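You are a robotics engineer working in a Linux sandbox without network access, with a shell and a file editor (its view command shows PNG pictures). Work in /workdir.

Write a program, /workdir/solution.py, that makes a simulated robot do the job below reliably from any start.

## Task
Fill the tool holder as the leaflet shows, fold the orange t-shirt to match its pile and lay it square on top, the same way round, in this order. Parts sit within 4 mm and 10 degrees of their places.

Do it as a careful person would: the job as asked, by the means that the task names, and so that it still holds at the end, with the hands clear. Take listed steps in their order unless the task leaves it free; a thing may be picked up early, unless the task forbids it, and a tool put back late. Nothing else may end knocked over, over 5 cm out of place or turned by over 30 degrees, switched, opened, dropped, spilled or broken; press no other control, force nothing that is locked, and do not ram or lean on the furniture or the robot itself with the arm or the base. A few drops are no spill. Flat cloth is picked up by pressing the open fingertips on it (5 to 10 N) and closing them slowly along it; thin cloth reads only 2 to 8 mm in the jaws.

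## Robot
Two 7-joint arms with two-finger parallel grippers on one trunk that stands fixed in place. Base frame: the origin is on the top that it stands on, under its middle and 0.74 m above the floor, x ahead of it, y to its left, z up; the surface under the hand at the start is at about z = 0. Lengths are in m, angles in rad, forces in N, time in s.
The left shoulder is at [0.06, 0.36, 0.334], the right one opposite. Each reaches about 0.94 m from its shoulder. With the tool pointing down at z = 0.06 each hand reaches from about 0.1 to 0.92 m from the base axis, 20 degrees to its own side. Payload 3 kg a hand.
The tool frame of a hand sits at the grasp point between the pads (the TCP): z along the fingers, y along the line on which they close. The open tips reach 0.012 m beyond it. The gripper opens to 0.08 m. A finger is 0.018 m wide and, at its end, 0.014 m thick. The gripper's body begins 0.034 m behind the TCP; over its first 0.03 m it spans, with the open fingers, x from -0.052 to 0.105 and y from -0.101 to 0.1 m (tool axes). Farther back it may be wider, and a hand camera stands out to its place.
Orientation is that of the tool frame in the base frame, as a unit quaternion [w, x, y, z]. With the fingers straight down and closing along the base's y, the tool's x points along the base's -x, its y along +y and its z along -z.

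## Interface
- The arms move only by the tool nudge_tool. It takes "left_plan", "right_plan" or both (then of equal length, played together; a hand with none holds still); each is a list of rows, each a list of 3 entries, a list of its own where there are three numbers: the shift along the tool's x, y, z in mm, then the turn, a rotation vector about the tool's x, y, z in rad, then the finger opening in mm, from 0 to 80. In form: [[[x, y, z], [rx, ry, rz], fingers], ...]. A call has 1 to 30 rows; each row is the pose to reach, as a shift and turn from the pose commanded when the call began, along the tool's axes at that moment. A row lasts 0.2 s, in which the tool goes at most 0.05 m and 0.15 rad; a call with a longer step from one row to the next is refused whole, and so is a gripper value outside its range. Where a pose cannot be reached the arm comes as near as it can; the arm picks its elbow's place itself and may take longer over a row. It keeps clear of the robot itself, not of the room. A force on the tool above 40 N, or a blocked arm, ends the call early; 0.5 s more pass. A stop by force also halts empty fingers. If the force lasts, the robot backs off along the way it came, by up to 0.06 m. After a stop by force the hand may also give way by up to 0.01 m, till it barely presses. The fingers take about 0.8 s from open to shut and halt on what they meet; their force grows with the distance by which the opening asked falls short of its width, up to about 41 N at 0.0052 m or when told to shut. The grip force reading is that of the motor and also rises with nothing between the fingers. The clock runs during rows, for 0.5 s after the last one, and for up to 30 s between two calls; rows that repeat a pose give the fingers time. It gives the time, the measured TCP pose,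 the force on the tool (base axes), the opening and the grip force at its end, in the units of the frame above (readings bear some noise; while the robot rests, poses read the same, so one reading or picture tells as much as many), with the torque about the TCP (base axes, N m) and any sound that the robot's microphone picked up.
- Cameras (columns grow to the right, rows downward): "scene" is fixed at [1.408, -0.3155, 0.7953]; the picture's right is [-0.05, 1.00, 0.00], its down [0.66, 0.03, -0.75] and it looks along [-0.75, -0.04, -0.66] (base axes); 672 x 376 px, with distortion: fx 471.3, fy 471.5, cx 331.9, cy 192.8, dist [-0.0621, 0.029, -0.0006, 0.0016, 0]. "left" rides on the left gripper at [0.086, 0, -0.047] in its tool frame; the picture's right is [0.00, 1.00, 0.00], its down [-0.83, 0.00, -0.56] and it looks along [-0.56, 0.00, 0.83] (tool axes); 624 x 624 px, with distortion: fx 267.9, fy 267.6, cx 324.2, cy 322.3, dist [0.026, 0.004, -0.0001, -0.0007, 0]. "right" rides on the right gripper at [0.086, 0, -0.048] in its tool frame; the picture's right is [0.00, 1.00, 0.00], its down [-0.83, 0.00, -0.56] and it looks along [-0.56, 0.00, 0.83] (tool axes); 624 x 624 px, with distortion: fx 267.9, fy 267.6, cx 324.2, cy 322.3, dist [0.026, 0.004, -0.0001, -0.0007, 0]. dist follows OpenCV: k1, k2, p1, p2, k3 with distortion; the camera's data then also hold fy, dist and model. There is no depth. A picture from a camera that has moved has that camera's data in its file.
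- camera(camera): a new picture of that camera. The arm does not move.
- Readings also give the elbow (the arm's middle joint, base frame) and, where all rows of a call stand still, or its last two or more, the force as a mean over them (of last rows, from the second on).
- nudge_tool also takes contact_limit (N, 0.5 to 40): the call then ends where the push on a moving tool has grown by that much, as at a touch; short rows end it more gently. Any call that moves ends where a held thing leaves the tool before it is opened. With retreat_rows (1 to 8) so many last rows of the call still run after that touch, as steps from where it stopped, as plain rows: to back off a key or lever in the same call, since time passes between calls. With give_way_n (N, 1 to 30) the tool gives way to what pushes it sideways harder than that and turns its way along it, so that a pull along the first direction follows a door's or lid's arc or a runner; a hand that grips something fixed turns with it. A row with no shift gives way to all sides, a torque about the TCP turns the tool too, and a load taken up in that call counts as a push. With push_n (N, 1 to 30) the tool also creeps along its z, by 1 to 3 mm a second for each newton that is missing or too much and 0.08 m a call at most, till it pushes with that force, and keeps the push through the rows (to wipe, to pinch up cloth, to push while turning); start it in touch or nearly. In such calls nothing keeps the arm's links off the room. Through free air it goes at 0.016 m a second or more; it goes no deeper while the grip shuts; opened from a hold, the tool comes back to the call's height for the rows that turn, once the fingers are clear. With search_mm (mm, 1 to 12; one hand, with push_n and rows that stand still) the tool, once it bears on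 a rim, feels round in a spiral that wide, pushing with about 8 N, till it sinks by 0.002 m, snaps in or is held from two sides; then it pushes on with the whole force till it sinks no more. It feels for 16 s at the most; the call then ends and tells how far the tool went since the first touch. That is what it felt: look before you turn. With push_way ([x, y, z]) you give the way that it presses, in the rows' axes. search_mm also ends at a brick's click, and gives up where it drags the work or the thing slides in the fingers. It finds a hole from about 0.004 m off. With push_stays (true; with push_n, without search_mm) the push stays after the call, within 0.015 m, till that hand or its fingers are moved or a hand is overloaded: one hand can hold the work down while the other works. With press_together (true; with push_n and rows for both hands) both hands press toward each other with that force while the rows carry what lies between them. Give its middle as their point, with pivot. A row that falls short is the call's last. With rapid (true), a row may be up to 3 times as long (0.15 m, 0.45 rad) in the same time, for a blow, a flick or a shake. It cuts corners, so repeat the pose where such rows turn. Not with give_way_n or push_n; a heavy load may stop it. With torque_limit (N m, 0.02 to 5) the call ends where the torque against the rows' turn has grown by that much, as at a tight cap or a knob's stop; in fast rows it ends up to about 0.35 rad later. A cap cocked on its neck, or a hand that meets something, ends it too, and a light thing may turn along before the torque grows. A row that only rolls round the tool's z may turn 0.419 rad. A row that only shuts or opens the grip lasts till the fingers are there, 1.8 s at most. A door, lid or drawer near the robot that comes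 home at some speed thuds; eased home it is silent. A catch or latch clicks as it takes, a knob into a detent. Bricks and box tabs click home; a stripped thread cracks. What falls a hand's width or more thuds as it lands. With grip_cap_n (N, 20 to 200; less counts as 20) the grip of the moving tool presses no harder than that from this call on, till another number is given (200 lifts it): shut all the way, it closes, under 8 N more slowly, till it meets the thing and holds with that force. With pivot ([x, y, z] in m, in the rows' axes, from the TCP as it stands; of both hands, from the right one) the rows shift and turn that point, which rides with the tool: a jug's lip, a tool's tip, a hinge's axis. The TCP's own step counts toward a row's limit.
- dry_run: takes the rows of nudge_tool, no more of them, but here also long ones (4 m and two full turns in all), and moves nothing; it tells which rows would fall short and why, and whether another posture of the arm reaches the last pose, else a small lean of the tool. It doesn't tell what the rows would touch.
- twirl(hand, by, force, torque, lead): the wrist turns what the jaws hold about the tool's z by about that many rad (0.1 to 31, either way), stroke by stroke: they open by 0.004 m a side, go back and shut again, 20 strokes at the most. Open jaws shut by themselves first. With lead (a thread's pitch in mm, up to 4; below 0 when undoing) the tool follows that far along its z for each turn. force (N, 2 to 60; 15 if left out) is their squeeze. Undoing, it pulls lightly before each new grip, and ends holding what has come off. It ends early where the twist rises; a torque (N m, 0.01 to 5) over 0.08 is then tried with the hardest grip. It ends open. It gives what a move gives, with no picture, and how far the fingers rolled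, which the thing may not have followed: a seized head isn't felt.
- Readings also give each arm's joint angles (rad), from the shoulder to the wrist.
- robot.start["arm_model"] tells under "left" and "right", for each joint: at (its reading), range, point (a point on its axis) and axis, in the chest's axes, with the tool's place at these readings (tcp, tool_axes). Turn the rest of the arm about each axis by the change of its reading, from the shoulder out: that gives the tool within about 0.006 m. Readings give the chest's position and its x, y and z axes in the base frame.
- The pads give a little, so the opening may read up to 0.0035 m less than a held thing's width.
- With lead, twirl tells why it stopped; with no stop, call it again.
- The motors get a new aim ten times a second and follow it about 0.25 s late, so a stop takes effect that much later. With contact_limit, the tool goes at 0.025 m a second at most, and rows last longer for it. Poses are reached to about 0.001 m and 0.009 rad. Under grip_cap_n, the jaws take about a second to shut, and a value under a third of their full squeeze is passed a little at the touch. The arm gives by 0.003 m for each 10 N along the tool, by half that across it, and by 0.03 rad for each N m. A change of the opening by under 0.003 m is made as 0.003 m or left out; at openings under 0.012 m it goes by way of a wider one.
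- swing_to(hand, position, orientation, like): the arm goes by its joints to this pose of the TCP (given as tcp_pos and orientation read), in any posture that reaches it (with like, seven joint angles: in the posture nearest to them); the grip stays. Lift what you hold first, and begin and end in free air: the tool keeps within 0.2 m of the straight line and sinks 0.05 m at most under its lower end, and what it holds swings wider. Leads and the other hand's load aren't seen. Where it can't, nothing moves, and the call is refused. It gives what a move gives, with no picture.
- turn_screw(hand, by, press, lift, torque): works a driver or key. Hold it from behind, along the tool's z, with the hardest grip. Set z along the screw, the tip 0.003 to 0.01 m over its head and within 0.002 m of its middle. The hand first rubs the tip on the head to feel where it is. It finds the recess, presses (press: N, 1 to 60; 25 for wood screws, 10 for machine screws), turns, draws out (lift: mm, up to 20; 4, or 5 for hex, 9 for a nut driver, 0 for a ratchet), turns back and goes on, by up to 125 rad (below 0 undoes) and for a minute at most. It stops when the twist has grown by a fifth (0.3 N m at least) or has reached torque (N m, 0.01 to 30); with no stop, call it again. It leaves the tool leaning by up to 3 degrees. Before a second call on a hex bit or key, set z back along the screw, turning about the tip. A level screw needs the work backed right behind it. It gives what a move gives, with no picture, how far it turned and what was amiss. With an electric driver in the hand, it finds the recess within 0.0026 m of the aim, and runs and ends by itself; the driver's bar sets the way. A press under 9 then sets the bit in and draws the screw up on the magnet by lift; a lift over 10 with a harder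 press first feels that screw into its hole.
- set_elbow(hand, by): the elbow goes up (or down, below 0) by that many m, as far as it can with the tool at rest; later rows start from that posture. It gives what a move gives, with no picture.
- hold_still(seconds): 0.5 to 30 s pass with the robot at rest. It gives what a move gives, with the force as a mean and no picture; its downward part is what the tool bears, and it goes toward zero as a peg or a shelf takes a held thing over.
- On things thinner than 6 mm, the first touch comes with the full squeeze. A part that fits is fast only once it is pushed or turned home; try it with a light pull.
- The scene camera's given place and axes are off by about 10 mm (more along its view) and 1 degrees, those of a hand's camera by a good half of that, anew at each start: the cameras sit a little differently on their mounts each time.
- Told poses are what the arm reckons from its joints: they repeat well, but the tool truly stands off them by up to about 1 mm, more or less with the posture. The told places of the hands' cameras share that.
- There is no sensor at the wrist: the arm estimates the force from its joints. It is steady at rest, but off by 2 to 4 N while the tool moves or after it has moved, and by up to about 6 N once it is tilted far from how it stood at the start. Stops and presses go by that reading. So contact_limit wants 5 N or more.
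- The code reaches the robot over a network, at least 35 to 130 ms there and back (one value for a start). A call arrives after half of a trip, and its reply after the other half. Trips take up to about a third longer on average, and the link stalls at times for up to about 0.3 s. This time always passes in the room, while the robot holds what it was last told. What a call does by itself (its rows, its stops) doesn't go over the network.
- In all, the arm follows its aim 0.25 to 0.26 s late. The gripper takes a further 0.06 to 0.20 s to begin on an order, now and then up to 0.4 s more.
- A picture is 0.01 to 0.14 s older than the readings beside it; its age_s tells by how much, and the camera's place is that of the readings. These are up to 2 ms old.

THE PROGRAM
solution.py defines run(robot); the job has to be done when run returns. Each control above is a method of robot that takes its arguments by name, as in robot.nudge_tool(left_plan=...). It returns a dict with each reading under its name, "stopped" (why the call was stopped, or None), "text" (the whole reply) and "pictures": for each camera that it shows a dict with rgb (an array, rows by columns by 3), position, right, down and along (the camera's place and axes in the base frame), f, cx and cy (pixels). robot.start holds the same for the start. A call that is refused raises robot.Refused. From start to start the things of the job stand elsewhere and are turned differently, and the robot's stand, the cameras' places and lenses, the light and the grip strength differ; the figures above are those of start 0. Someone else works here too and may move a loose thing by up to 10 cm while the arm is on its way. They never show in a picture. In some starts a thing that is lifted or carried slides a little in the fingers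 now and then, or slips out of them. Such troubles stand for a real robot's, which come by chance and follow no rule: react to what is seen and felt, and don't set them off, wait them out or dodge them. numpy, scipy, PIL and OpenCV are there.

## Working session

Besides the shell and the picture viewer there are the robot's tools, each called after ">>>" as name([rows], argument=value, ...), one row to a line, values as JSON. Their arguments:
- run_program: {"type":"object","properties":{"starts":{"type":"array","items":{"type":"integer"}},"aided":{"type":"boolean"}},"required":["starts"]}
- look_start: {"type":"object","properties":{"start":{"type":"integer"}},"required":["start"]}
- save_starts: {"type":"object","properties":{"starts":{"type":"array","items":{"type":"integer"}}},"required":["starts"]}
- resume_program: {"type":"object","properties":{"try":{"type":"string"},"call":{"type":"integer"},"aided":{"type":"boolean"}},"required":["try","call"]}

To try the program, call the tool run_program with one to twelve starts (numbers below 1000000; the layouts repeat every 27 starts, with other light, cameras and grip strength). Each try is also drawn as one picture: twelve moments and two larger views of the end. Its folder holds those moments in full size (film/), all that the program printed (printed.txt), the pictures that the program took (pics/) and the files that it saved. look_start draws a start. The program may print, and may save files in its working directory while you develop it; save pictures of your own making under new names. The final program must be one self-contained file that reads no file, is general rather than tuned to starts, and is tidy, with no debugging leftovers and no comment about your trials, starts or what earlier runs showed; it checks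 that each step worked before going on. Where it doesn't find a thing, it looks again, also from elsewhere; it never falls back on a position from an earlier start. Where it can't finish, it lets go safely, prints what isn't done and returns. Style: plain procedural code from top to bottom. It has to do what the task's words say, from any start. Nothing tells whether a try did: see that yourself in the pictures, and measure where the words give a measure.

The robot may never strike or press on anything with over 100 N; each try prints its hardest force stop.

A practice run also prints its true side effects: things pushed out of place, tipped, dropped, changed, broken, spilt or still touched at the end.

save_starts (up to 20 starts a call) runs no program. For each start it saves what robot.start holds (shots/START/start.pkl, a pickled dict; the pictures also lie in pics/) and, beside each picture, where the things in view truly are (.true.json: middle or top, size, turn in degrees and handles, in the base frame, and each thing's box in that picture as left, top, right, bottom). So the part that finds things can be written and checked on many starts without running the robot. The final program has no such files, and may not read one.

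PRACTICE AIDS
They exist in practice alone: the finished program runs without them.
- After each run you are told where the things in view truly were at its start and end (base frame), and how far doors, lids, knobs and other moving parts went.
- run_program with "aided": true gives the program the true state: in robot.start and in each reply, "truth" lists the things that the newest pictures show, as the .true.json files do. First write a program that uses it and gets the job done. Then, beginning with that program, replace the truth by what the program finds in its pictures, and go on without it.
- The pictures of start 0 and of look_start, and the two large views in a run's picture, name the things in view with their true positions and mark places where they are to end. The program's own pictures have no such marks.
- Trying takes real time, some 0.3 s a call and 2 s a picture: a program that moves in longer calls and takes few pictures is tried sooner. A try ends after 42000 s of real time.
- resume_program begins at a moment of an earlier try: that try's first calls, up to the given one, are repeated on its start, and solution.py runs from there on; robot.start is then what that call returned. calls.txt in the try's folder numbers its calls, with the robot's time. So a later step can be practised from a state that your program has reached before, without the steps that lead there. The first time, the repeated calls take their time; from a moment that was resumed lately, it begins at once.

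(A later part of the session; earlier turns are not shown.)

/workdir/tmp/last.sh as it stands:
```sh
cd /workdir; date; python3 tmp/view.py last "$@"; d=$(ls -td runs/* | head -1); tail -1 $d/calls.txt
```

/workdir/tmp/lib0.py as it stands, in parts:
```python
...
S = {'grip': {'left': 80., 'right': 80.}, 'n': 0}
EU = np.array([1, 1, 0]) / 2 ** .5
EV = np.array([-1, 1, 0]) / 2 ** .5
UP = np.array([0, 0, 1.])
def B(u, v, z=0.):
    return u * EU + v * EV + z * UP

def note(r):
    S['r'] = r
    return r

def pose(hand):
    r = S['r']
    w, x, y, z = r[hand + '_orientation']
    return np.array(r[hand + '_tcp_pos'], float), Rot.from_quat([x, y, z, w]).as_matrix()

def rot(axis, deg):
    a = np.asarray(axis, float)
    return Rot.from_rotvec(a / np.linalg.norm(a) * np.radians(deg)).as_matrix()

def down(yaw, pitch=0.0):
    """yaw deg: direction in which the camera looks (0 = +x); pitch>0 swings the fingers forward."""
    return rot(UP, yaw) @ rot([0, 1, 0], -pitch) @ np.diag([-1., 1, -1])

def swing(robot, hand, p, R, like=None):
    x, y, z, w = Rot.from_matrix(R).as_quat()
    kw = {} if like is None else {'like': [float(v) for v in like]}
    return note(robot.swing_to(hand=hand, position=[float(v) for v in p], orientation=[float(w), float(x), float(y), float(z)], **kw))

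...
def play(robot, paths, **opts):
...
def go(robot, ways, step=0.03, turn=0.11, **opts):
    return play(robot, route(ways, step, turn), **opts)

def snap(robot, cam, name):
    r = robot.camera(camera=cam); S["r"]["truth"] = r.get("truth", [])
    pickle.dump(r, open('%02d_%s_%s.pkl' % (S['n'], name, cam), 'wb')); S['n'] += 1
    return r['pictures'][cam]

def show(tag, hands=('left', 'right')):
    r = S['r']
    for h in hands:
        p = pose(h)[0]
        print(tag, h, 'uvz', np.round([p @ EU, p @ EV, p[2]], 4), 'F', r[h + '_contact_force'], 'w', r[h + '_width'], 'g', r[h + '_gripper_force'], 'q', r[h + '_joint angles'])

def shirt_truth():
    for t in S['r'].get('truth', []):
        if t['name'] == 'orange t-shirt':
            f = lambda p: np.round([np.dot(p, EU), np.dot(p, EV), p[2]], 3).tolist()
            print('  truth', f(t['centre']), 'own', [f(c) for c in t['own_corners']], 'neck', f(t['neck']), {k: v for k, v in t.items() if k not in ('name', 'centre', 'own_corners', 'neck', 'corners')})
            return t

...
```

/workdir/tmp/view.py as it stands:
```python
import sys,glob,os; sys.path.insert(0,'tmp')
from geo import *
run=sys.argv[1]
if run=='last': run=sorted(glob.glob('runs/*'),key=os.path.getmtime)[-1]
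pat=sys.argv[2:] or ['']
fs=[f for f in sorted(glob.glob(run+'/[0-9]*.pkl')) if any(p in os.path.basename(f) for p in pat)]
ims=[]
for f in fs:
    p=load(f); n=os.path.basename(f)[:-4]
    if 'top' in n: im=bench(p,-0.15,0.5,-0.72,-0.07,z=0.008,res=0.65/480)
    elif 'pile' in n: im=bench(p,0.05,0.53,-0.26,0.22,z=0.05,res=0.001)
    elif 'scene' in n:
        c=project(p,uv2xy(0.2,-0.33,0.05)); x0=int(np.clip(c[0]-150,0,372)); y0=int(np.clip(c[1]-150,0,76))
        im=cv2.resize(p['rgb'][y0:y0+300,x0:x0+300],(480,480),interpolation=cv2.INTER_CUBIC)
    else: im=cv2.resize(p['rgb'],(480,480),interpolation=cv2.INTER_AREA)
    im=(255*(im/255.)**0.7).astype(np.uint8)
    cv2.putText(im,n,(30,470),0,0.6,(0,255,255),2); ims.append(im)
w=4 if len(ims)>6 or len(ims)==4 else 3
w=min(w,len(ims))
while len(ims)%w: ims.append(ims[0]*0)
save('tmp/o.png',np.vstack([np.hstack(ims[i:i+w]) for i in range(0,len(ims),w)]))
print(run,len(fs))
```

View /workdir/tmp/o.png

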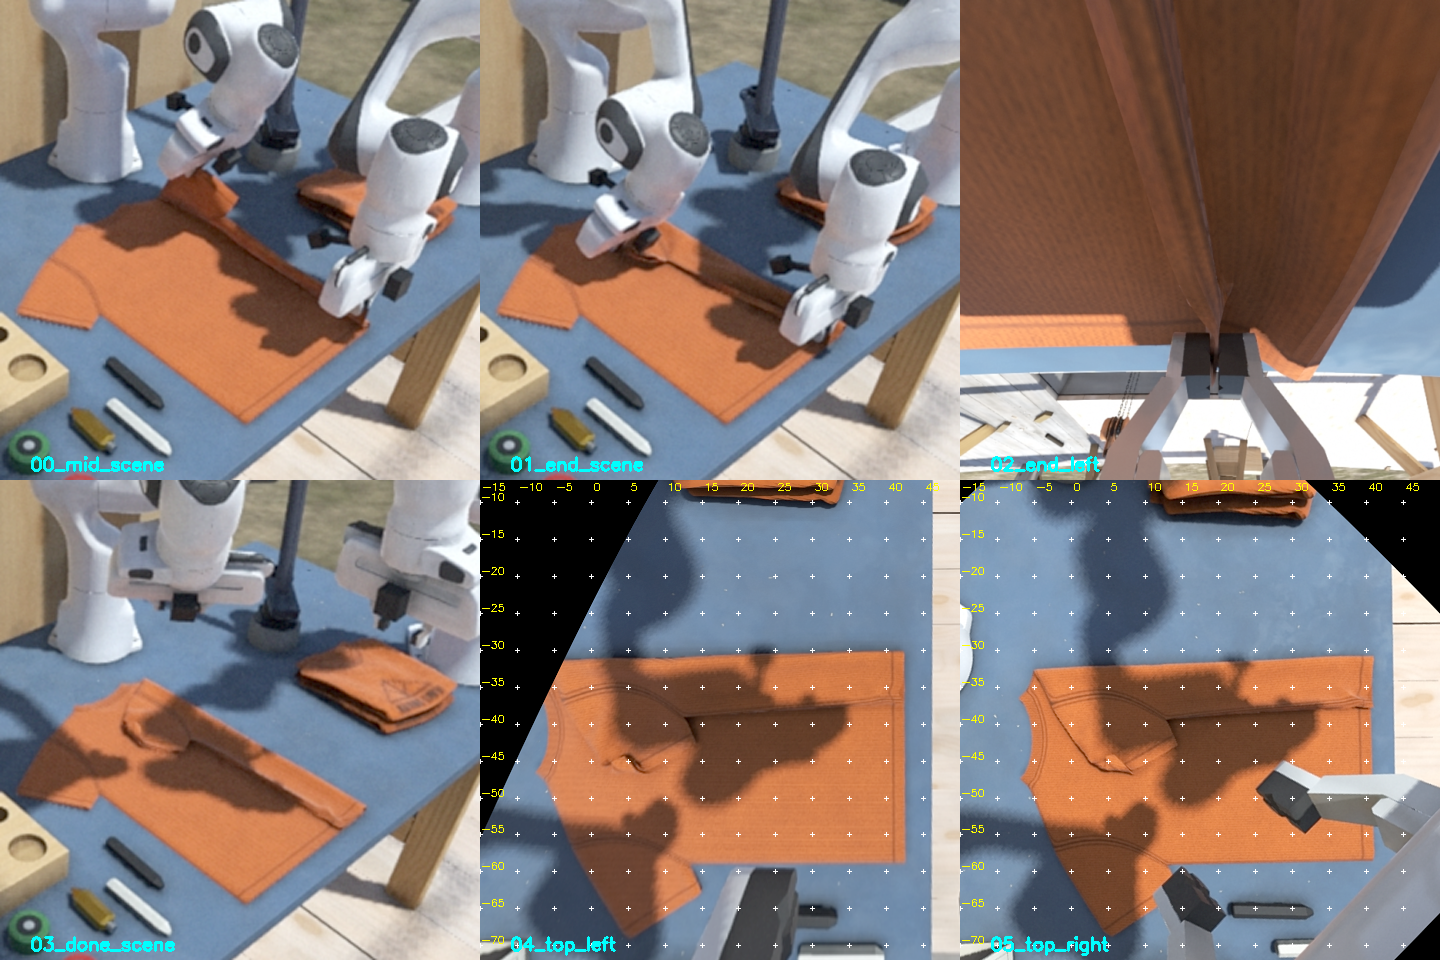

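```bash
cd /workdir; cat runs/008_start2/calls.txt | tail -11; cat >> tmp/lib0.py <<'E'

H2 = ('left', 'right')

def grab(robot, spots, w=32, z=0.0125, hover=0.03, keep=1.0):
    """spots: {hand: (edge point, outward unit vector, R, bite)}; inner finger stays (keep=1)."""
    ways = {h: [(e - o * (bite - w / 2000) + UP * hover, R, w)] for h, (e, o, R, bite) in spots.items()}
    go(robot, ways, step=0.045, turn=0.14)
    paths = {}
    for h, (e, o, R, bite) in spots.items():
        c = e - o * (bite - w / 2000)
        zz = z[h] if isinstance(z, dict) else z
        paths[h] = [(c + UP * (zz + dz), R, w) for dz in (0.008, 0.003, 0, 0)]
        paths[h] += [(c - o * keep * (w - x) / 2000 + UP * zz, R, x) for x in list(np.arange(w - 5, 3, -5)) + [0, 0, 0]]
    play(robot, paths)
    show('grab', list(spots))
E
cat tmp/lib0.py > solution.py; cat >> solution.py <<'E'

def run(robot):
    note(robot.start)
    S['grip'] = {'left': 0, 'right': 0}
    P = {h: pose(h) for h in H2}
    def at(h, dv, z): return B(P[h][0] @ EU, P[h][0] @ EV + dv, z)
    Z = {'left': 0.0165, 'right': 0.0185}
    go(robot, {h: [(at(h, 0, Z[h]),)] for h in H2}, step=0.004)
    show('pressed')
    go(robot, {h: [(at(h, 0.07, Z[h]),)] for h in H2}, step=0.012)
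    show('slid'); snap(robot, 'scene', 'slid'); shirt_truth()
    play(robot, {h: [(at(h, 0.07 - y, Z[h] + z), P[h][1], w) for z, y, w in ((0.008, 0, 0), (0.008, 0, 15), (0.008, 0.008, 25), (0.008, 0.02, 25), (0.008, 0.035, 25), (0.01, 0.05, 25), (0.03, 0.06, 40), (0.06, 0.06, 40))] for h in H2})
    go(robot, {'left': [(B(0.38, -0.4, 0.25), down(0, -10))], 'right': [(B(0.15, -0.48, 0.25), down(0, -34))]}, step=0.045, turn=0.14)
    snap(robot, 'right', 'top'); t = shirt_truth()
    c = np.array(t['own_corners']); c[:, 2] = 0
    vc = np.dot(t['neck'], EV)
    hem = c[1] - EU * 0.015; tip = c[2] + EU * 0.016 + EV * 0.004
    go(robot, {'left': [(hem + UP * 0.08, down(45))], 'right': [(tip + UP * 0.08, down(45, -10))]}, step=0.045, turn=0.14)
    grab(robot, {'left': (hem, -EV, down(45), 0.024), 'right': (tip, -EV, down(45, -10), 0.024)}, z={'left': 0.0125, 'right': 0.0135})
    snap(robot, 'left', 'pinch'); snap(robot, 'right', 'pinch'); shirt_truth()
    vf = vc - 0.105
    paths = {}
    for h in H2:
        p, R = pose(h)
        u = p @ EU; d = vf - p @ EV
        paths[h] = [(B(u, vf - d * np.cos(a), 0.024 + 0.75 * d * np.sin(a)), R if h == 'left' else down(45, -10 - 20 * min(1, a / 2)), 0) for a in np.linspace(0, np.pi, 14)]
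        e, R, _ = paths[h][-1]
        paths[h] += [(e + EV * y + UP * z, R, w) for z, y, w in ((0, 0, 0), (0.002, 0, 15), (0.002, 0.008, 25), (0.002, 0.02, 25), (0.002, 0.035, 25), (0.004, 0.05, 25), (0.03, 0.06, 40), (0.06, 0.06, 40))]
    play(robot, paths)
    show('folded')
    go(robot, {'left': [(B(0.38, -0.25, 0.3), down(-45, -10))], 'right': [(B(0.15, -0.48, 0.3), down(0, -34))]}, step=0.045, turn=0.14)
    snap(robot, 'scene', 'done'); snap(robot, 'left', 'top'); snap(robot, 'right', 'top'); shirt_truth()
E
```

```text
9 32.7 s nudge_tool
10 34.5 s nudge_tool
11 34.6 s camera
12 36.6 s nudge_tool
13 36.7 s camera
14 36.8 s camera
15 43.4 s nudge_tool
16 46.4 s nudge_tool
17 46.5 s camera
18 46.6 s camera
19 46.7 s camera
```

>>> resume_program(try="runs/008_start2", call=12, aided=true)

```text
start 2: the program ran to its end; ended at 65 s after 16 calls; force stops 0; side effects: none; picture: runs/009_start2/film.png
truly, at the start (base frame, m): chalk reel middle [0.88, -0.347, 0.016], turned 143.0 degrees; pocket tape middle [0.802, -0.402, 0.015], turned 140.0 degrees; plumb bob middle [0.751, -0.324, 0.013], turned 132.0 degrees; white crayon middle [0.741, -0.263, 0.009], turned 135.0 degrees; black crayon middle [0.661, -0.269, 0.009], turned 133.0 degrees; chalk flask middle [0.9, -0.477, 0.051], turned 157.0 degrees; orange t-shirt middle [0.418, -0.19, 0.002], its own corners (two of the hem, then the upper outer ends) [[0.473, 0.122, 0.002], [0.73, -0.136, 0.003], [0.522, -0.474, 0.003], [0.134, -0.086, 0.003]], the middle of its top edge [0.259, -0.349, 0.002], 100% lying open; tool holder leaflet middle [0.52, -0.769, 0.133], turned 137.0 degrees
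truly, at the end (base frame, m): chalk reel middle [0.88, -0.347, 0.016], turned 143.0 degrees; pocket tape middle [0.802, -0.402, 0.015], turned 140.0 degrees; plumb bob middle [0.751, -0.324, 0.013], turned 132.0 degrees; white crayon middle [0.741, -0.263, 0.009], turned 135.0 degrees; black crayon middle [0.661, -0.269, 0.009], turned 133.0 degrees; chalk flask middle [0.9, -0.477, 0.051], turned 157.0 degrees; orange t-shirt middle [0.36, -0.127, 0.006], its own corners (two of the hem, then the upper outer ends) [[0.513, 0.077, 0.013], [0.551, 0.043, 0.017], [0.217, -0.171, 0.012], [0.309, -0.245, 0.018]], the middle of its top edge [0.203, -0.284, 0.002], 51% lying open; folded orange t-shirt middle [0.165, 0.164, 0.031], turned 130.0 degrees; folded orange t-shirt middle [0.166, 0.167, 0.01], turned 127.0 degrees
pressed left uvz [ 0.4052 -0.3531  0.0176] F [-0.5, 1.5, 2.7] w 0.0032 g 5.3 q [0.641, 0.634, -0.04, 2.084, 0.056, 0.424, 1.344]
pressed right uvz [ 0.0523 -0.4373  0.019 ] F [0.0, -1.0, 3.1] w 0.0039 g 7.1 q [0.003, 0.307, 0.29, 2.707, -0.527, 0.597, 0.017]
slid left uvz [ 0.4057 -0.2845  0.0173] F [2.0, -0.7, 3.1] w 0.0032 g 4.8 q [0.618, 0.52, -0.037, 2.328, 0.063, 0.286, 1.309]
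slid right uvz [ 0.0511 -0.3665  0.0191] F [1.3, -3.6, 4.5] w 0.0039 g 6.8 q [0.089, 0.286, 0.387, 2.777, -0.452, 0.564, 0.138]
  truth [0.163, -0.378, 0.004] own [[0.419, -0.284, 0.01], [0.421, -0.529, 0.002], [0.034, -0.617, 0.002], [0.033, -0.362, 0.005]] neck [-0.059, -0.342, 0.002] {'top_z': 0.027, 'lies_open': 0.78}
  truth [0.164, -0.379, 0.004] own [[0.415, -0.317, 0.016], [0.421, -0.529, 0.002], [0.034, -0.617, 0.002], [0.044, -0.41, 0.016]] neck [-0.059, -0.342, 0.002] {'top_z': 0.019, 'lies_open': 0.77}
grab left uvz [ 0.4062 -0.5064  0.015 ] F [2.4, 1.0, 2.8] w 0.0041 g 22.2 q [0.67, 0.993, -0.045, 1.372, 0.059, 0.771, 1.386]
grab right uvz [ 0.0502 -0.5893  0.0155] F [1.6, -4.0, 5.7] w 0.0036 g 22.1 q [-0.192, 0.377, 0.094, 2.594, -0.559, 0.326, -0.346]
  truth [0.165, -0.381, 0.004] own [[0.416, -0.32, 0.016], [0.421, -0.509, 0.001], [0.036, -0.59, 0.005], [0.046, -0.411, 0.017]] neck [-0.058, -0.344, 0.002] {'top_z': 0.019, 'lies_open': 0.76}
folded left uvz [ 0.4067 -0.3261  0.0831] F [0.5, 0.1, -1.2] w 0.0401 g 0.1 q [0.654, 0.426, -0.065, 2.218, 0.063, 0.501, 1.323]
folded right uvz [ 0.0499 -0.2434  0.0828] F [-0.1, -0.3, -0.7] w 0.0398 g 0.1 q [0.222, 0.059, 0.71, 2.784, 0.056, 0.831, 0.105]
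  truth [0.165, -0.344, 0.006] own [[0.417, -0.308, 0.013], [0.42, -0.359, 0.017], [0.033, -0.274, 0.012], [0.045, -0.392, 0.018]] neck [-0.057, -0.344, 0.002] {'top_z': 0.022, 'lies_open': 0.51}
```

```bash
sh /workdir/tmp/last.sh
```

```text
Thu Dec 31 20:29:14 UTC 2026
runs/009_start2 7
28 65.0 s camera
```

View /workdir/tmp/o.png

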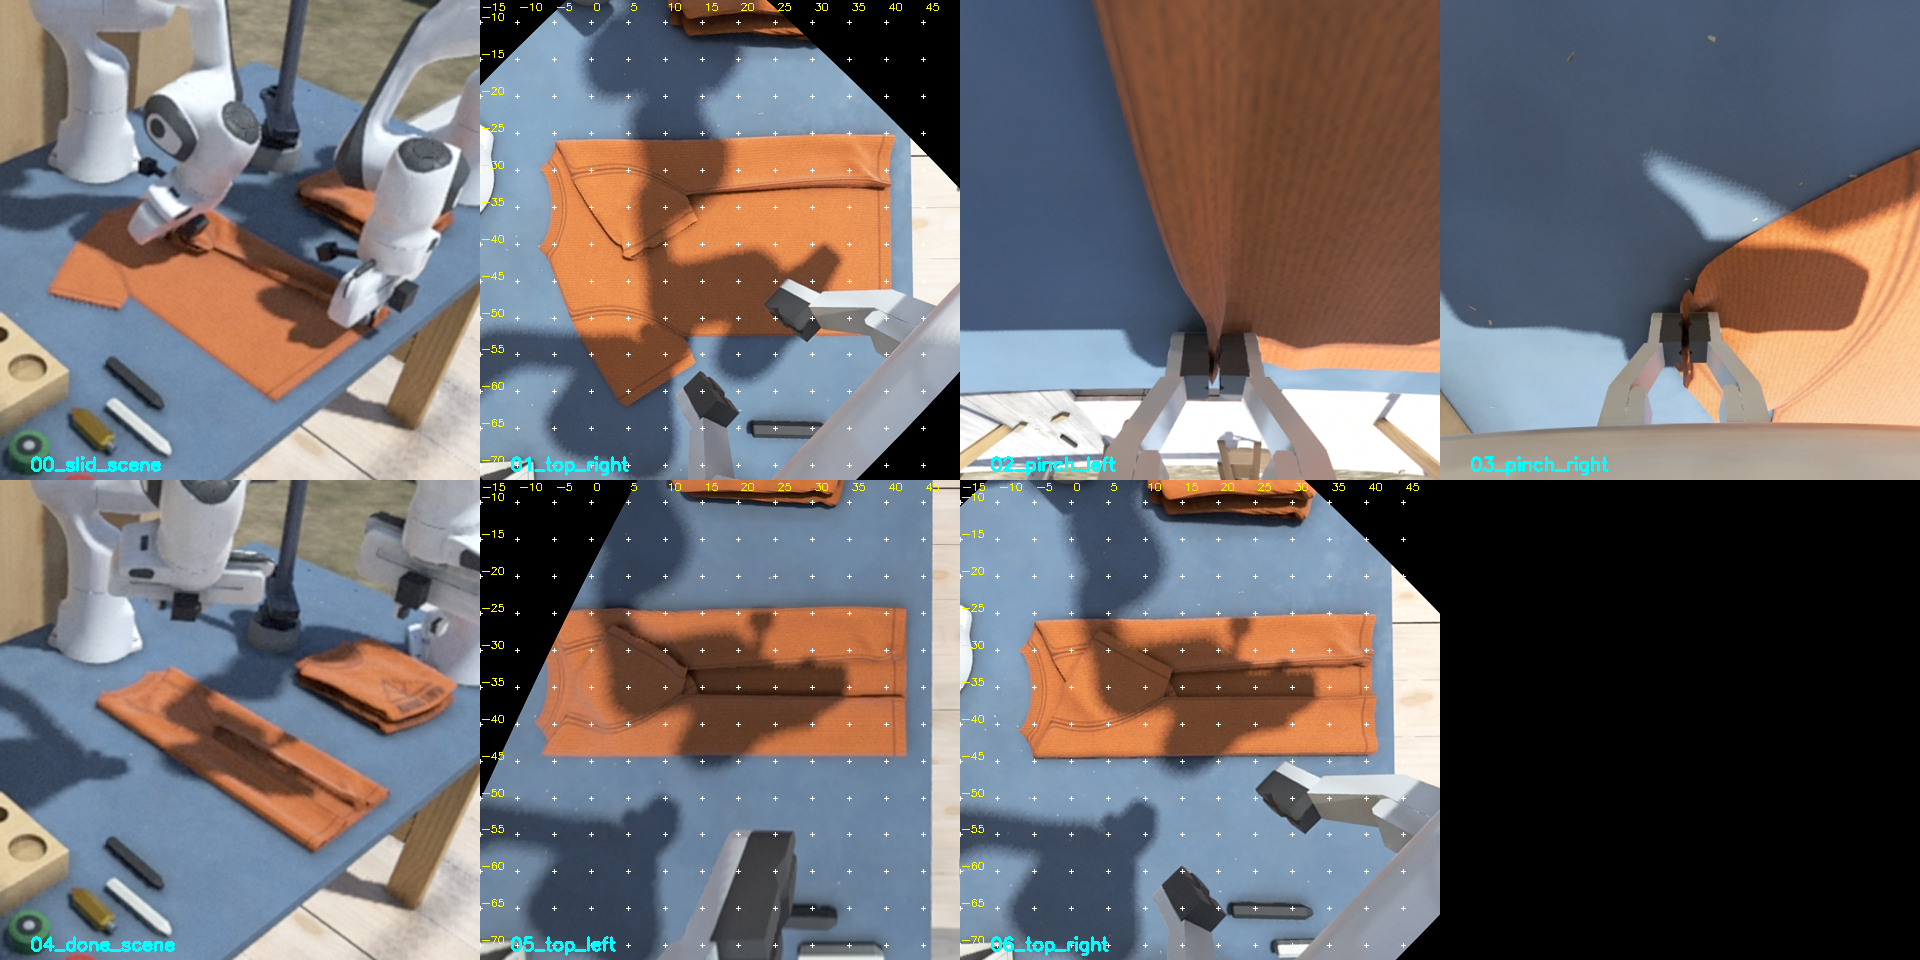

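```bash
cd /workdir; cat tmp/lib0.py > solution.py; cat >> solution.py <<'E'

def run(robot):
    note(robot.start)
    S['grip'] = {'left': 40, 'right': 40}
    vc = -0.345
    R = {'left': down(-45, 8), 'right': down(135, 8)}
    V = {'left': vc + 0.075, 'right': vc - 0.075}
    go(robot, {'right': [(B(0.35, -0.5, 0.2), down(60)), (B(0.41, -0.45, 0.1), R['right'])]}, step=0.045, turn=0.14)
    grab(robot, {h: (B(0.419, V[h]), EU, R[h], 0.026) for h in H2}, w=36, z=0.015)
    snap(robot, 'left', 'pinch'); snap(robot, 'right', 'pinch'); shirt_truth()
    u0 = 0.393; s = 0.09
    go(robot, {h: [(B(u0 + 0.005, V[h], 0.028),), (B(u0 + s, V[h], 0.03),)] for h in H2}, step=0.02)
    show('pulled'); snap(robot, 'scene', 'pulled'); shirt_truth()
    u1 = -0.066 + s + 0.026
    m, d = (u0 + s + u1) / 2, (u0 + s - u1) / 2
    paths = {h: [(B(m + d * np.cos(a), V[h], 0.03 + 0.005 * a / np.pi + 0.62 * d * np.sin(a)), R[h], 0) for a in np.linspace(0, np.pi, 22)[1:]] for h in H2}
    play(robot, {h: p[:12] for h, p in paths.items()})
    snap(robot, 'scene', 'mid'); shirt_truth()
    play(robot, {h: p[12:] for h, p in paths.items()})
    show('end'); snap(robot, 'scene', 'end'); shirt_truth()
    play(robot, {h: [(B(u1 - y, V[h], 0.035 + z), R[h], w) for z, y, w in ((0, 0, 0), (0.002, 0, 15), (0.002, 0.008, 25), (0.002, 0.02, 25), (0.002, 0.035, 25), (0.004, 0.05, 25), (0.03, 0.05, 40), (0.06, 0.03, 40))] for h in H2})
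    go(robot, {'left': [(B(0.15, -0.25, 0.15),), (B(0.25, -0.27, 0.3), down(-45, -10))], 'right': [(B(0.15, -0.5, 0.15), down(90)), (B(0.2, -0.55, 0.25), down(45, -34))]}, step=0.045, turn=0.14)
    snap(robot, 'scene', 'done'); snap(robot, 'left', 'top'); snap(robot, 'right', 'top'); shirt_truth()
E
```

```text
(no output)
```

>>> resume_program(try="runs/009_start2", call=28, aided=true)

```text
start 2: the program crashed; ended at 82 s after 12 calls; force stops 0; side effects: crew tee is still touched; picture: runs/010_start2/film.png
truly, at the start (base frame, m): chalk reel middle [0.88, -0.347, 0.016], turned 143.0 degrees; pocket tape middle [0.802, -0.402, 0.015], turned 140.0 degrees; plumb bob middle [0.751, -0.324, 0.013], turned 132.0 degrees; white crayon middle [0.741, -0.263, 0.009], turned 135.0 degrees; black crayon middle [0.661, -0.269, 0.009], turned 133.0 degrees; chalk flask middle [0.9, -0.477, 0.051], turned 157.0 degrees; orange t-shirt middle [0.418, -0.19, 0.002], its own corners (two of the hem, then the upper outer ends) [[0.473, 0.122, 0.002], [0.73, -0.136, 0.003], [0.522, -0.474, 0.003], [0.134, -0.086, 0.003]], the middle of its top edge [0.259, -0.349, 0.002], 100% lying open; tool holder leaflet middle [0.52, -0.769, 0.133], turned 137.0 degrees
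truly, at the end (base frame, m): chalk reel middle [0.88, -0.347, 0.016], turned 143.0 degrees; pocket tape middle [0.802, -0.402, 0.015], turned 140.0 degrees; plumb bob middle [0.751, -0.324, 0.013], turned 132.0 degrees; white crayon middle [0.741, -0.263, 0.009], turned 135.0 degrees; black crayon middle [0.661, -0.269, 0.009], turned 133.0 degrees; chalk flask middle [0.9, -0.477, 0.051], turned 157.0 degrees; orange t-shirt middle [0.375, -0.123, 0.031], its own corners (two of the hem, then the upper outer ends) [[0.343, -0.095, 0.166], [0.37, -0.15, 0.158], [0.283, -0.12, 0.013], [0.377, -0.193, 0.018]], the middle of its top edge [0.271, -0.234, 0.002], 29% lying open; folded orange t-shirt middle [0.165, 0.164, 0.031], turned 130.0 degrees; folded orange t-shirt middle [0.166, 0.167, 0.01], turned 127.0 degrees
51, 0.007] own [[0.498, -0.3, 0.03], [0.498, -0.369, 0.033], [0.113, -0.286, 0.012], [0.129, -0.402, 0.018]] neck [0.024, -0.358, 0.002] {'top_z': 0.04, 'lies_open': 0.51}
  truth [0.193, -0.353, 0.033] own [[0.212, -0.311, 0.173], [0.212, -0.369, 0.171], [0.115, -0.285, 0.012], [0.13, -0.403, 0.018]] neck [0.026, -0.357, 0.002] {'top_z': 0.174, 'lies_open': 0.31}
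  short left 0.1837 0.007 ['left hand out of reach, approached as far as the arm can: row 2 (row 2: the arm would meet the other arm; short by 0.03 m and 0.0 rad)'] [0.635, 0.106, 0.361, 2.512, -0.185, 0.394, 0.368]
  short right 0.1578 0.002 ['left hand out of reach, approached as far as the arm can: row 2 (row 2: the arm would meet the other arm; short by 0.03 m and 0.0 rad)'] [-0.628, -0.176, 1.112, 2.7, 0.511, 0.627, -2.318]
end left uvz [ 0.1868 -0.2693  0.1576] F [0.9, -0.3, -2.1] w 0.0077 g 2.6 q [0.635, 0.106, 0.361, 2.512, -0.185, 0.394, 0.368]
end right uvz [ 0.1585 -0.4199  0.1495] F [0.5, -0.3, 1.1] w 0.0043 g 22.1 q [-0.628, -0.176, 1.112, 2.7, 0.511, 0.627, -2.318]
  truth [0.178, -0.352, 0.031] own [[0.175, -0.31, 0.166], [0.156, -0.368, 0.158], [0.115, -0.285, 0.013], [0.13, -0.403, 0.018]] neck [0.026, -0.357, 0.002] {'top_z': 0.168, 'lies_open': 0.29}
Traceback (most recent call last):
  File "solution.py", line 138, in run
    play(robot, {h: [(B(u1 - y, V[h], 0.035 + z), R[h], w) for z, y, w in ((0, 0, 0), (0.002, 0, 15), (0.002, 0.008, 25), (0.002, 0.02, 25), (0.002, 0.035, 25), (0.004, 0.05, 25), (0.03, 0.05, 40), (0.06, 0.03, 40))] for h in H2})
    ~~~~^^^^^^^^^^^^^^^^^^^^^^^^^^^^^^^^^^^^^^^^^^^^^^^^^^^^^^^^^^^^^^^^^^^^^^^^^^^^^^^^^^^^^^^^^^^^^^^^^^^^^^^^^^^^^^^^^^^^^^^^^^^^^^^^^^^^^^^^^^^^^^^^^^^^^^^^^^^^^^^^^^^^^^^^^^^^^^^^^^^^^^^^^^^^^^^^^^^^^^^^^^^^^^^^^^^^^^^^^^^^^^
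  File "solution.py", line 41, in play
    r = note(robot.nudge_tool(**{h + '_plan': rows(h, p[i:i + 30]) for h, p in paths.items()}, **opts))
             ~~~~~~~~~~~~~~~~^^^^^^^^^^^^^^^^^^^^^^^^^^^^^^^^^^^^^^^^^^^^^^^^^^^^^^^^^^^^^^^^^^^^^^^^^
Refused: row 1 steps farther than a row can; nothing moved
```

```bash
sh /workdir/tmp/last.sh
```

```text
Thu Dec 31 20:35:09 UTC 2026
runs/010_start2 5
39 81.9 s camera
```

View /workdir/tmp/o.png

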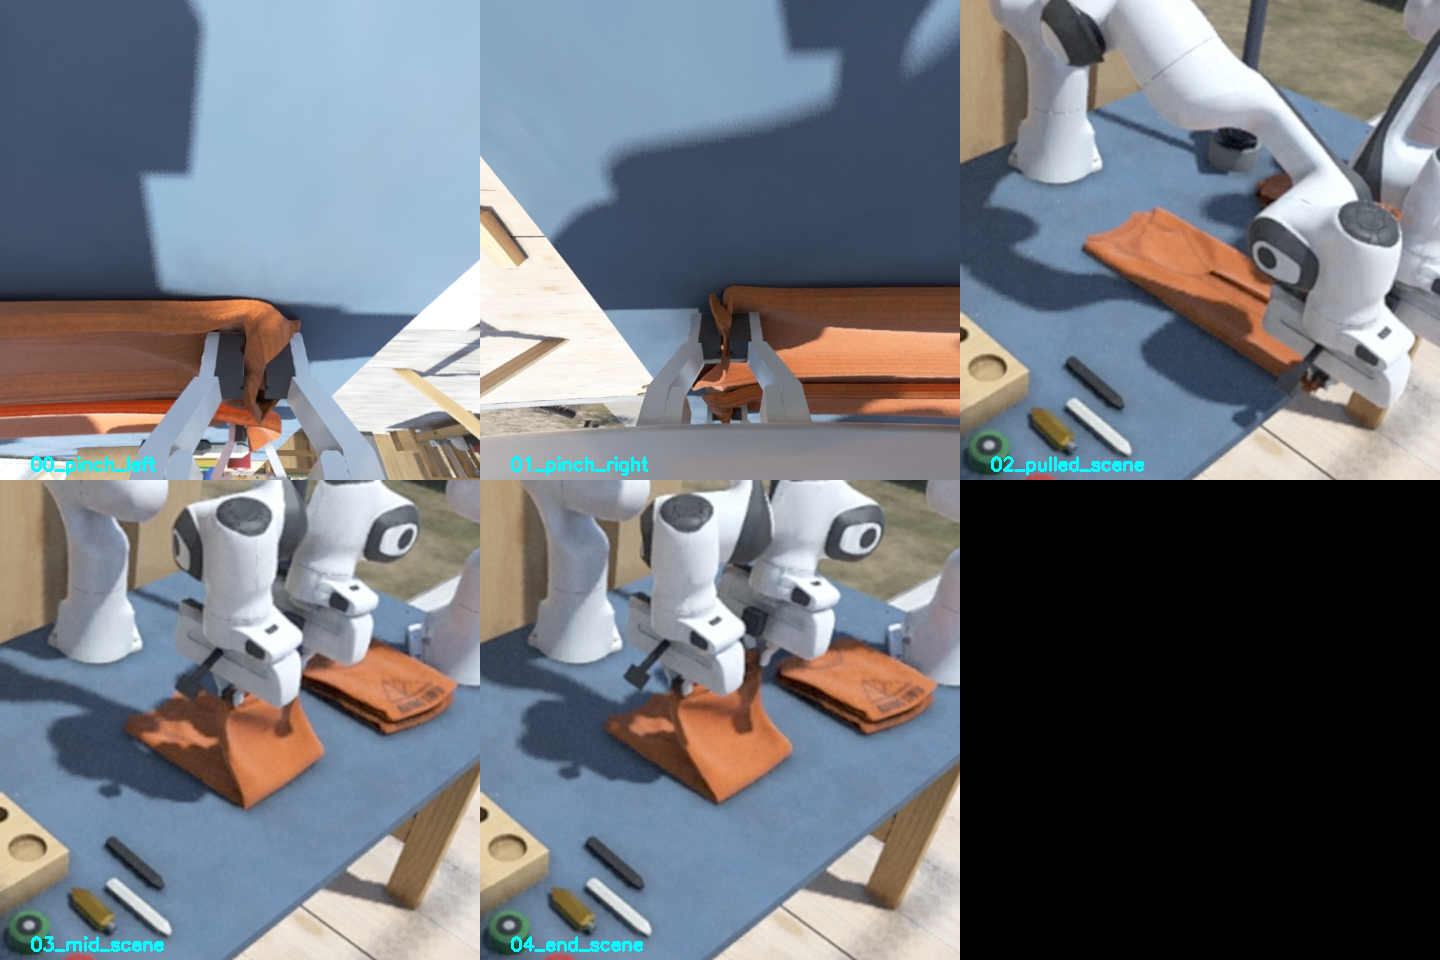

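```bash
cd /workdir; head -12 runs/010_start2/printed.txt | cut -c1-250; cat tmp/lib0.py > solution.py; cat >> solution.py <<'E'

def el(tag, h):
    r = S['r']; e = np.array(r[h + '_elbow']); p = pose(h)[0]
    print(tag, h[0], np.round([p @ EU, p @ EV, p[2]], 2), r[h + '_joint angles'], 'elbow', np.round([e @ EU, e @ EV, e[2]], 2), r['clock'])

def run(robot):
    note(robot.start)
    vc = -0.345
    go(robot, {'left': [(B(0.45, -0.27, 0.2), down(-45, 8))]})
    for name, R, like, dv in (('A', down(135, 8), [0.6, 0.8, 0, 1.7, 0, 0.7, -1.8], 0), ('B', down(135, 8), [1.2, 0.9, -0.7, 1.7, 0.5, 0.7, -1.8], 0), ('C', down(-45, -15), [0.6, 0.8, 0, 1.7, 0, 0.7, 1.3], 0),
                          ('D', rot(EV, 15) @ down(135, 8), [0.6, 0.8, 0, 1.7, 0, 0.7, -1.8], 0), ('E', down(135, 8), [0.2, 0.9, 0.7, 1.7, -0.5, 0.7, -1.8], 0)):
        go(robot, {'left': [(B(0.45, -0.25, 0.2),)]})
        swing(robot, 'right', B(0.45, -0.44 + dv, 0.15), R, like)
        el(name, 'right')
        for u, z in ((0.45, 0.08), (0.36, 0.15), (0.27, 0.17), (0.18, 0.15), (0.12, 0.11), (0.08, 0.06), (0.05, 0.05)):
            go(robot, {'left': [(B(u, -0.27 + dv, z),)], 'right': [(B(u, -0.42 + dv, z),)]})
            el(name, 'right')
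        go(robot, {'left': [(B(0.25, -0.22, 0.2),)]})
        go(robot, {'right': [(B(0.25, -0.5, 0.2),)]})
E
```

```text
grab left uvz [ 0.3944 -0.2708  0.0172] F [3.9, 1.0, 5.0] w 0.0078 g 3.3 q [0.497, 0.503, 0.073, 2.452, -0.014, 0.052, -0.208]
grab right uvz [ 0.3934 -0.4192  0.0171] F [1.1, 2.3, 4.8] w 0.0044 g 22.5 q [-0.009, 0.855, 0.581, 1.866, -0.536, 0.634, -1.489]
  truth [0.166, -0.344, 0.007] own [[0.412, -0.3, 0.016], [0.414, -0.371, 0.023], [0.035, -0.274, 0.012], [0.048, -0.392, 0.018]] neck [-0.055, -0.345, 0.002] {'top_z': 0.029, 'lies_open': 0.5}
pulled left uvz [ 0.482  -0.269   0.0274] F [0.3, -0.7, -0.8] w 0.0078 g 3.0 q [0.26, 0.506, 0.133, 2.382, -0.033, 0.131, -0.377]
pulled right uvz [ 0.4825 -0.4204  0.0277] F [-1.0, -1.2, -0.1] w 0.0043 g 22.0 q [0.133, 1.033, 0.576, 1.454, -0.496, 0.845, -1.534]
  truth [0.247, -0.351, 0.007] own [[0.498, -0.3, 0.03], [0.498, -0.369, 0.033], [0.113, -0.286, 0.012], [0.129, -0.402, 0.018]] neck [0.024, -0.358, 0.002] {'top_z': 0.04, 'lies_open': 0.51}
  truth [0.193, -0.353, 0.033] own [[0.212, -0.311, 0.173], [0.212, -0.369, 0.171], [0.115, -0.285, 0.012], [0.13, -0.403, 0.018]] neck [0.026, -0.357, 0.002] {'top_z': 0.174, 'lies_open': 0.31}
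  short left 0.1837 0.007 ['left hand out of reach, approached as far as the arm can: row 2 (row 2: the arm would meet the other arm; short by 0.03 m and 0.0 rad)'] [0.635, 0.106, 0.361, 2.512, -0.185, 0.394, 0.368]
  short right 0.1578 0.002 ['left hand out of reach, approached as far as the arm can: row 2 (row 2: the arm would meet the other arm; short by 0.03 m and 0.0 rad)'] [-0.628, -0.176, 1.112, 2.7, 0.511, 0.627, -2.318]
end left uvz [ 0.1868 -0.2693  0.1576] F [0.9, -0.3, -2.1] w 0.0077 g 2.6 q [0.635, 0.106, 0.361, 2.512, -0.185, 0.394, 0.368]
end right uvz [ 0.1585 -0.4199  0.1495] F [0.5, -0.3, 1.1] w 0.0043 g 22.1 q [-0.628, -0.176, 1.112, 2.7, 0.511, 0.627, -2.318]
  truth [0.178, -0.352, 0.031] own [[0.175, -0.31, 0.166], [0.156, -0.368, 0.158], [0.115, -0.285, 0.013], [0.13, -0.403, 0.018]] neck [0.026, -0.357, 0.002] {'top_z': 0.168, 'lies_open': 0.29}
```

>>> run_program(starts=[2])

```text
start 2: the program ran to its end; ended at 102 s after 56 calls; force stops 0; side effects: none; picture: runs/011_start2/film.png
truly, at the start (base frame, m): chalk reel middle [0.88, -0.347, 0.016], turned 143.0 degrees; pocket tape middle [0.802, -0.402, 0.015], turned 140.0 degrees; plumb bob middle [0.751, -0.324, 0.013], turned 132.0 degrees; white crayon middle [0.741, -0.263, 0.009], turned 135.0 degrees; black crayon middle [0.661, -0.269, 0.009], turned 133.0 degrees; chalk flask middle [0.9, -0.477, 0.051], turned 157.0 degrees; orange t-shirt middle [0.418, -0.19, 0.002], its own corners (two of the hem, then the upper outer ends) [[0.473, 0.122, 0.002], [0.73, -0.136, 0.003], [0.522, -0.474, 0.003], [0.134, -0.086, 0.003]], the middle of its top edge [0.259, -0.349, 0.002], 100% lying open; tool holder leaflet middle [0.52, -0.769, 0.133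], turned 137.0 degrees
truly, at the end (base frame, m): chalk reel middle [0.88, -0.347, 0.016], turned 143.0 degrees; pocket tape middle [0.802, -0.402, 0.015], turned 140.0 degrees; plumb bob middle [0.751, -0.324, 0.013], turned 132.0 degrees; white crayon middle [0.741, -0.263, 0.009], turned 135.0 degrees; black crayon middle [0.661, -0.269, 0.009], turned 133.0 degrees; chalk flask middle [0.9, -0.477, 0.051], turned 157.0 degrees; orange t-shirt middle [0.418, -0.19, 0.002], its own corners (two of the hem, then the upper outer ends) [[0.473, 0.122, 0.002], [0.73, -0.136, 0.003], [0.522, -0.474, 0.003], [0.134, -0.086, 0.003]], the middle of its top edge [0.259, -0.349, 0.002], 100% lying open; folded orange t-shirt middle [0.165, 0.164, 0.031], turned 130.0 degrees; folded orange t-shirt middle [0.166, 0.167, 0.01], turned 127.0 degrees
12 -0.33  0.64] 78.4
D r [ 0.12 -0.42  0.11] [0.358, 0.035, 0.061, 2.674, 0.056, 0.724, -1.963] elbow [-0.13 -0.33  0.65] 79.6
D r [ 0.08 -0.42  0.06] [0.333, 0.122, 0.044, 2.777, 0.042, 0.536, -1.997] elbow [-0.1  -0.35  0.64] 80.8
D r [ 0.05 -0.42  0.05] [0.314, 0.12, 0.028, 2.854, 0.03, 0.461, -2.021] elbow [-0.1  -0.35  0.64] 81.8
E r [ 0.45 -0.44  0.15] [0.042, 0.717, 0.602, 1.649, -0.312, 0.932, -1.637] elbow [ 0.01 -0.44  0.53] 90.5
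E r [ 0.45 -0.42  0.08] [0.099, 0.822, 0.552, 1.667, -0.365, 0.808, -1.592] elbow [ 0.03 -0.44  0.5 ] 92.2
E r [ 0.36 -0.42  0.15] [-0.12, 0.478, 0.688, 2.059, -0.241, 0.75, -1.662] elbow [-0.05 -0.42  0.58] 93.6
E r [ 0.27 -0.42  0.17] [-0.333, 0.183, 0.833, 2.374, -0.003, 0.681, -1.861] elbow [-0.11 -0.37  0.64] 95.2
E r [ 0.18 -0.42  0.15] [-0.394, -0.056, 0.866, 2.653, 0.319, 0.588, -2.159] elbow [-0.14 -0.31  0.65] 96.6
  short left 0.0592 0.002 ['left hand out of reach, approached as far as the arm can: row 1 (row 1: the arm would meet the other arm; short by 0.01 m and 0.0 rad)'] [1.731, 0.188, -0.649, 2.492, 0.19, 0.374, 0.14]
  short right 0.0483 0.003 ['left hand out of reach, approached as far as the arm can: row 1 (row 1: the arm would meet the other arm; short by 0.01 m and 0.0 rad)'] [-0.389, -0.068, 0.853, 2.712, 0.36, 0.545, -2.211]
E r [ 0.16 -0.42  0.14] [-0.389, -0.068, 0.853, 2.712, 0.36, 0.545, -2.211] elbow [-0.14 -0.3   0.65] 97.3
  short left 0.1137 0.003 ['left hand out of reach, approached as far as the arm can: row 1 (row 1: the arm would meet the other arm; short by 0.017 m and 0.0 rad)'] [1.726, 0.209, -0.628, 2.487, 0.218, 0.361, 0.131]
  short right 0.0888 0.003 ['left hand out of reach, approached as far as the arm can: row 1 (row 1: the arm would meet the other arm; short by 0.017 m and 0.0 rad)'] [-0.389, -0.047, 0.846, 2.759, 0.365, 0.485, -2.232]
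E r [ 0.14 -0.42  0.12] [-0.389, -0.047, 0.846, 2.759, 0.365, 0.485, -2.232] elbow [-0.14 -0.31  0.65] 98.2
  short left 0.1315 0.003 ['left hand out of reach, approached as far as the arm can: row 1 (row 1: the arm would meet the other arm; short by 0.017 m and 0.0 rad)'] [1.723, 0.236, -0.604, 2.475, 0.243, 0.351, 0.133]
  short right 0.0949 0.003 ['left hand out of reach, approached as far as the arm can: row 1 (row 1: the arm would meet the other arm; short by 0.017 m and 0.0 rad)'] [-0.387, -0.035, 0.836, 2.81, 0.387, 0.428, -2.271]
E r [ 0.13 -0.42  0.11] [-0.387, -0.035, 0.836, 2.81, 0.387, 0.428, -2.271] elbow [-0.14 -0.31  0.65] 99.0
```

```bash
cd /workdir; cut -c1-200 $(ls -td runs/* | head -1)/printed.txt
```

```text
A r [ 0.45 -0.44  0.15] [0.41, 0.623, 0.157, 1.658, 0.054, 0.901, -1.848] elbow [ 0.03 -0.38  0.54] 6.2
A r [ 0.45 -0.42  0.08] [0.433, 0.731, 0.164, 1.677, 0.038, 0.771, -1.822] elbow [ 0.05 -0.38  0.52] 7.8
A r [ 0.36 -0.42  0.15] [0.349, 0.38, 0.204, 2.065, 0.089, 0.735, -1.878] elbow [-0.03 -0.36  0.6 ] 9.2
A r [ 0.27 -0.42  0.17] [0.284, 0.127, 0.222, 2.372, 0.168, 0.686, -1.979] elbow [-0.1  -0.34  0.64] 10.6
A r [ 0.18 -0.42  0.15] [0.251, -0.04, 0.208, 2.656, 0.258, 0.581, -2.112] elbow [-0.14 -0.32  0.65] 12.2
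  short left 0.0224 0.002 ['left hand out of reach, approached as far as the arm can: row 3 (row 3: the arm would meet the other arm; short by 0.022 m and 0.0 rad)'] [0.841, 0.23, 0.239, 2.454, -0.284
A r [ 0.12 -0.42  0.11] [0.246, -0.047, 0.185, 2.829, 0.346, 0.426, -2.241] elbow [-0.15 -0.32  0.65] 13.3
  short left 0.0787 0.003 ['left hand out of reach, approached as far as the arm can: row 1 (row 1: the arm would meet the other arm; short by 0.021 m and 0.0 rad)'] [0.853, 0.246, 0.23, 2.449, -0.3, 
  short right 0.0426 0.003 ['left hand out of reach, approached as far as the arm can: row 1 (row 1: the arm would meet the other arm; short by 0.021 m and 0.0 rad)'] [1.845, -0.445, -1.712, 2.82, -0.
A r [ 0.11 -0.42  0.09] [1.845, -0.445, -1.712, 2.82, -0.791, 0.469, -1.468] elbow [-0.21 -0.46  0.61] 16.9
A r [ 0.05 -0.42  0.05] [2.264, -0.225, -2.192, 2.971, -0.532, 0.15, -1.752] elbow [-0.16 -0.42  0.63] 18.9
B r [ 0.45 -0.44  0.15] [0.939, 0.679, -0.473, 1.639, 0.52, 0.979, -2.119] elbow [ 0.05 -0.29  0.53] 28.6
B r [ 0.45 -0.42  0.08] [0.925, 0.777, -0.405, 1.653, 0.562, 0.86, -2.128] elbow [ 0.06 -0.29  0.51] 30.2
B r [ 0.36 -0.42  0.15] [1.038, 0.428, -0.508, 2.046, 0.478, 0.803, -2.143] elbow [-0.01 -0.29  0.59] 31.6
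B r [ 0.27 -0.42  0.17] [1.082, 0.147, -0.569, 2.368, 0.33, 0.71, -2.1] elbow [-0.09 -0.31  0.64] 33.0
B r [ 0.18 -0.42  0.15] [1.045, -0.049, -0.595, 2.66, 0.194, 0.571, -2.073] elbow [-0.15 -0.33  0.65] 34.4
B r [ 0.12 -0.42  0.11] [1.023, -0.056, -0.616, 2.834, 0.248, 0.41, -2.18] elbow [-0.15 -0.33  0.65] 35.6
  short left 0.0554 0.003 ['left hand out of reach, approached as far as the arm can: row 1 (row 1: the arm would meet the other arm; short by 0.012 m and 0.0 rad)'] [1.059, 0.288, 0.072, 2.426, -0.22
  short right 0.0423 0.002 ['left hand out of reach, approached as far as the arm can: row 1 (row 1: the arm would meet the other arm; short by 0.012 m and 0.0 rad)'] [1.798, -0.693, -1.724, 2.78, -1.
B r [ 0.11 -0.42  0.09] [1.798, -0.693, -1.724, 2.78, -1.091, 0.663, -1.276] elbow [-0.26 -0.52  0.57] 38.5
B r [ 0.05 -0.42  0.05] [2.246, -0.227, -2.176, 2.971, -0.543, 0.152, -1.752] elbow [-0.16 -0.42  0.63] 40.6
C r [ 0.45 -0.44  0.15] [0.361, 0.646, 0.19, 1.621, 0.164, 0.958, 1.199] elbow [ 0.03 -0.39  0.54] 52.2
C r [ 0.45 -0.42  0.08] [0.393, 0.752, 0.187, 1.642, 0.168, 0.829, 1.206] elbow [ 0.05 -0.39  0.51] 53.8
C r [ 0.36 -0.42  0.15] [0.314, 0.398, 0.215, 2.037, 0.234, 0.798, 1.134] elbow [-0.03 -0.37  0.59] 55.2
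C r [ 0.27 -0.42  0.17] [0.255, 0.148, 0.222, 2.337, 0.312, 0.763, 1.026] elbow [-0.09 -0.35  0.63] 56.6
C r [ 0.18 -0.42  0.15] [0.222, -0.017, 0.204, 2.618, 0.403, 0.67, 0.881] elbow [-0.14 -0.32  0.65] 58.0
C r [ 0.12 -0.42  0.11] [0.208, -0.023, 0.185, 2.782, 0.492, 0.536, 0.737] elbow [-0.14 -0.32  0.65] 59.2
C r [ 0.08 -0.42  0.06] [0.194, 0.098, 0.192, 2.852, 0.656, 0.367, 0.541] elbow [-0.11 -0.35  0.64] 60.4
C r [ 0.05 -0.42  0.05] [0.168, 0.101, 0.204, 2.909, 0.752, 0.319, 0.422] elbow [-0.11 -0.35  0.64] 61.4
D r [ 0.45 -0.44  0.15] [0.503, 0.775, 0.066, 1.344, 0.031, 1.309, -1.792] elbow [ 0.06 -0.37  0.5 ] 72.6
D r [ 0.45 -0.42  0.08] [0.522, 0.869, 0.08, 1.37, 0.024, 1.185, -1.766] elbow [ 0.07 -0.37  0.48] 74.2
D r [ 0.36 -0.42  0.15] [0.468, 0.487, 0.094, 1.84, 0.037, 1.1, -1.801] elbow [-0.   -0.36  0.57] 75.6
D r [ 0.27 -0.42  0.17] [0.422, 0.23, 0.096, 2.173, 0.052, 1.023, -1.852] elbow [-0.07 -0.34  0.62] 77.0
D r [ 0.18 -0.42  0.15] [0.384, 0.059, 0.08, 2.484, 0.061, 0.887, -1.916] elbow [-0.12 -0.33  0.64] 78.4
D r [ 0.12 -0.42  0.11] [0.358, 0.035, 0.061, 2.674, 0.056, 0.724, -1.963] elbow [-0.13 -0.33  0.65] 79.6
D r [ 0.08 -0.42  0.06] [0.333, 0.122, 0.044, 2.777, 0.042, 0.536, -1.997] elbow [-0.1  -0.35  0.64] 80.8
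D r [ 0.05 -0.42  0.05] [0.314, 0.12, 0.028, 2.854, 0.03, 0.461, -2.021] elbow [-0.1  -0.35  0.64] 81.8
E r [ 0.45 -0.44  0.15] [0.042, 0.717, 0.602, 1.649, -0.312, 0.932, -1.637] elbow [ 0.01 -0.44  0.53] 90.5
E r [ 0.45 -0.42  0.08] [0.099, 0.822, 0.552, 1.667, -0.365, 0.808, -1.592] elbow [ 0.03 -0.44  0.5 ] 92.2
E r [ 0.36 -0.42  0.15] [-0.12, 0.478, 0.688, 2.059, -0.241, 0.75, -1.662] elbow [-0.05 -0.42  0.58] 93.6
E r [ 0.27 -0.42  0.17] [-0.333, 0.183, 0.833, 2.374, -0.003, 0.681, -1.861] elbow [-0.11 -0.37  0.64] 95.2
E r [ 0.18 -0.42  0.15] [-0.394, -0.056, 0.866, 2.653, 0.319, 0.588, -2.159] elbow [-0.14 -0.31  0.65] 96.6
  short left 0.0592 0.002 ['left hand out of reach, approached as far as the arm can: row 1 (row 1: the arm would meet the other arm; short by 0.01 m and 0.0 rad)'] [1.731, 0.188, -0.649, 2.492, 0.19,
  short right 0.0483 0.003 ['left hand out of reach, approached as far as the arm can: row 1 (row 1: the arm would meet the other arm; short by 0.01 m and 0.0 rad)'] [-0.389, -0.068, 0.853, 2.712, 0.3
E r [ 0.16 -0.42  0.14] [-0.389, -0.068, 0.853, 2.712, 0.36, 0.545, -2.211] elbow [-0.14 -0.3   0.65] 97.3
  short left 0.1137 0.003 ['left hand out of reach, approached as far as the arm can: row 1 (row 1: the arm would meet the other arm; short by 0.017 m and 0.0 rad)'] [1.726, 0.209, -0.628, 2.487, 0.21
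  short right 0.0888 0.003 ['left hand out of reach, approached as far as the arm can: row 1 (row 1: the arm would meet the other arm; short by 0.017 m and 0.0 rad)'] [-0.389, -0.047, 0.846, 2.759, 0.
E r [ 0.14 -0.42  0.12] [-0.389, -0.047, 0.846, 2.759, 0.365, 0.485, -2.232] elbow [-0.14 -0.31  0.65] 98.2
  short left 0.1315 0.003 ['left hand out of reach, approached as far as the arm can: row 1 (row 1: the arm would meet the other arm; short by 0.017 m and 0.0 rad)'] [1.723, 0.236, -0.604, 2.475, 0.24
  short right 0.0949 0.003 ['left hand out of reach, approached as far as the arm can: row 1 (row 1: the arm would meet the other arm; short by 0.017 m and 0.0 rad)'] [-0.387, -0.035, 0.836, 2.81, 0.3
E r [ 0.13 -0.42  0.11] [-0.387, -0.035, 0.836, 2.81, 0.387, 0.428, -2.271] elbow [-0.14 -0.31  0.65] 99.0
```

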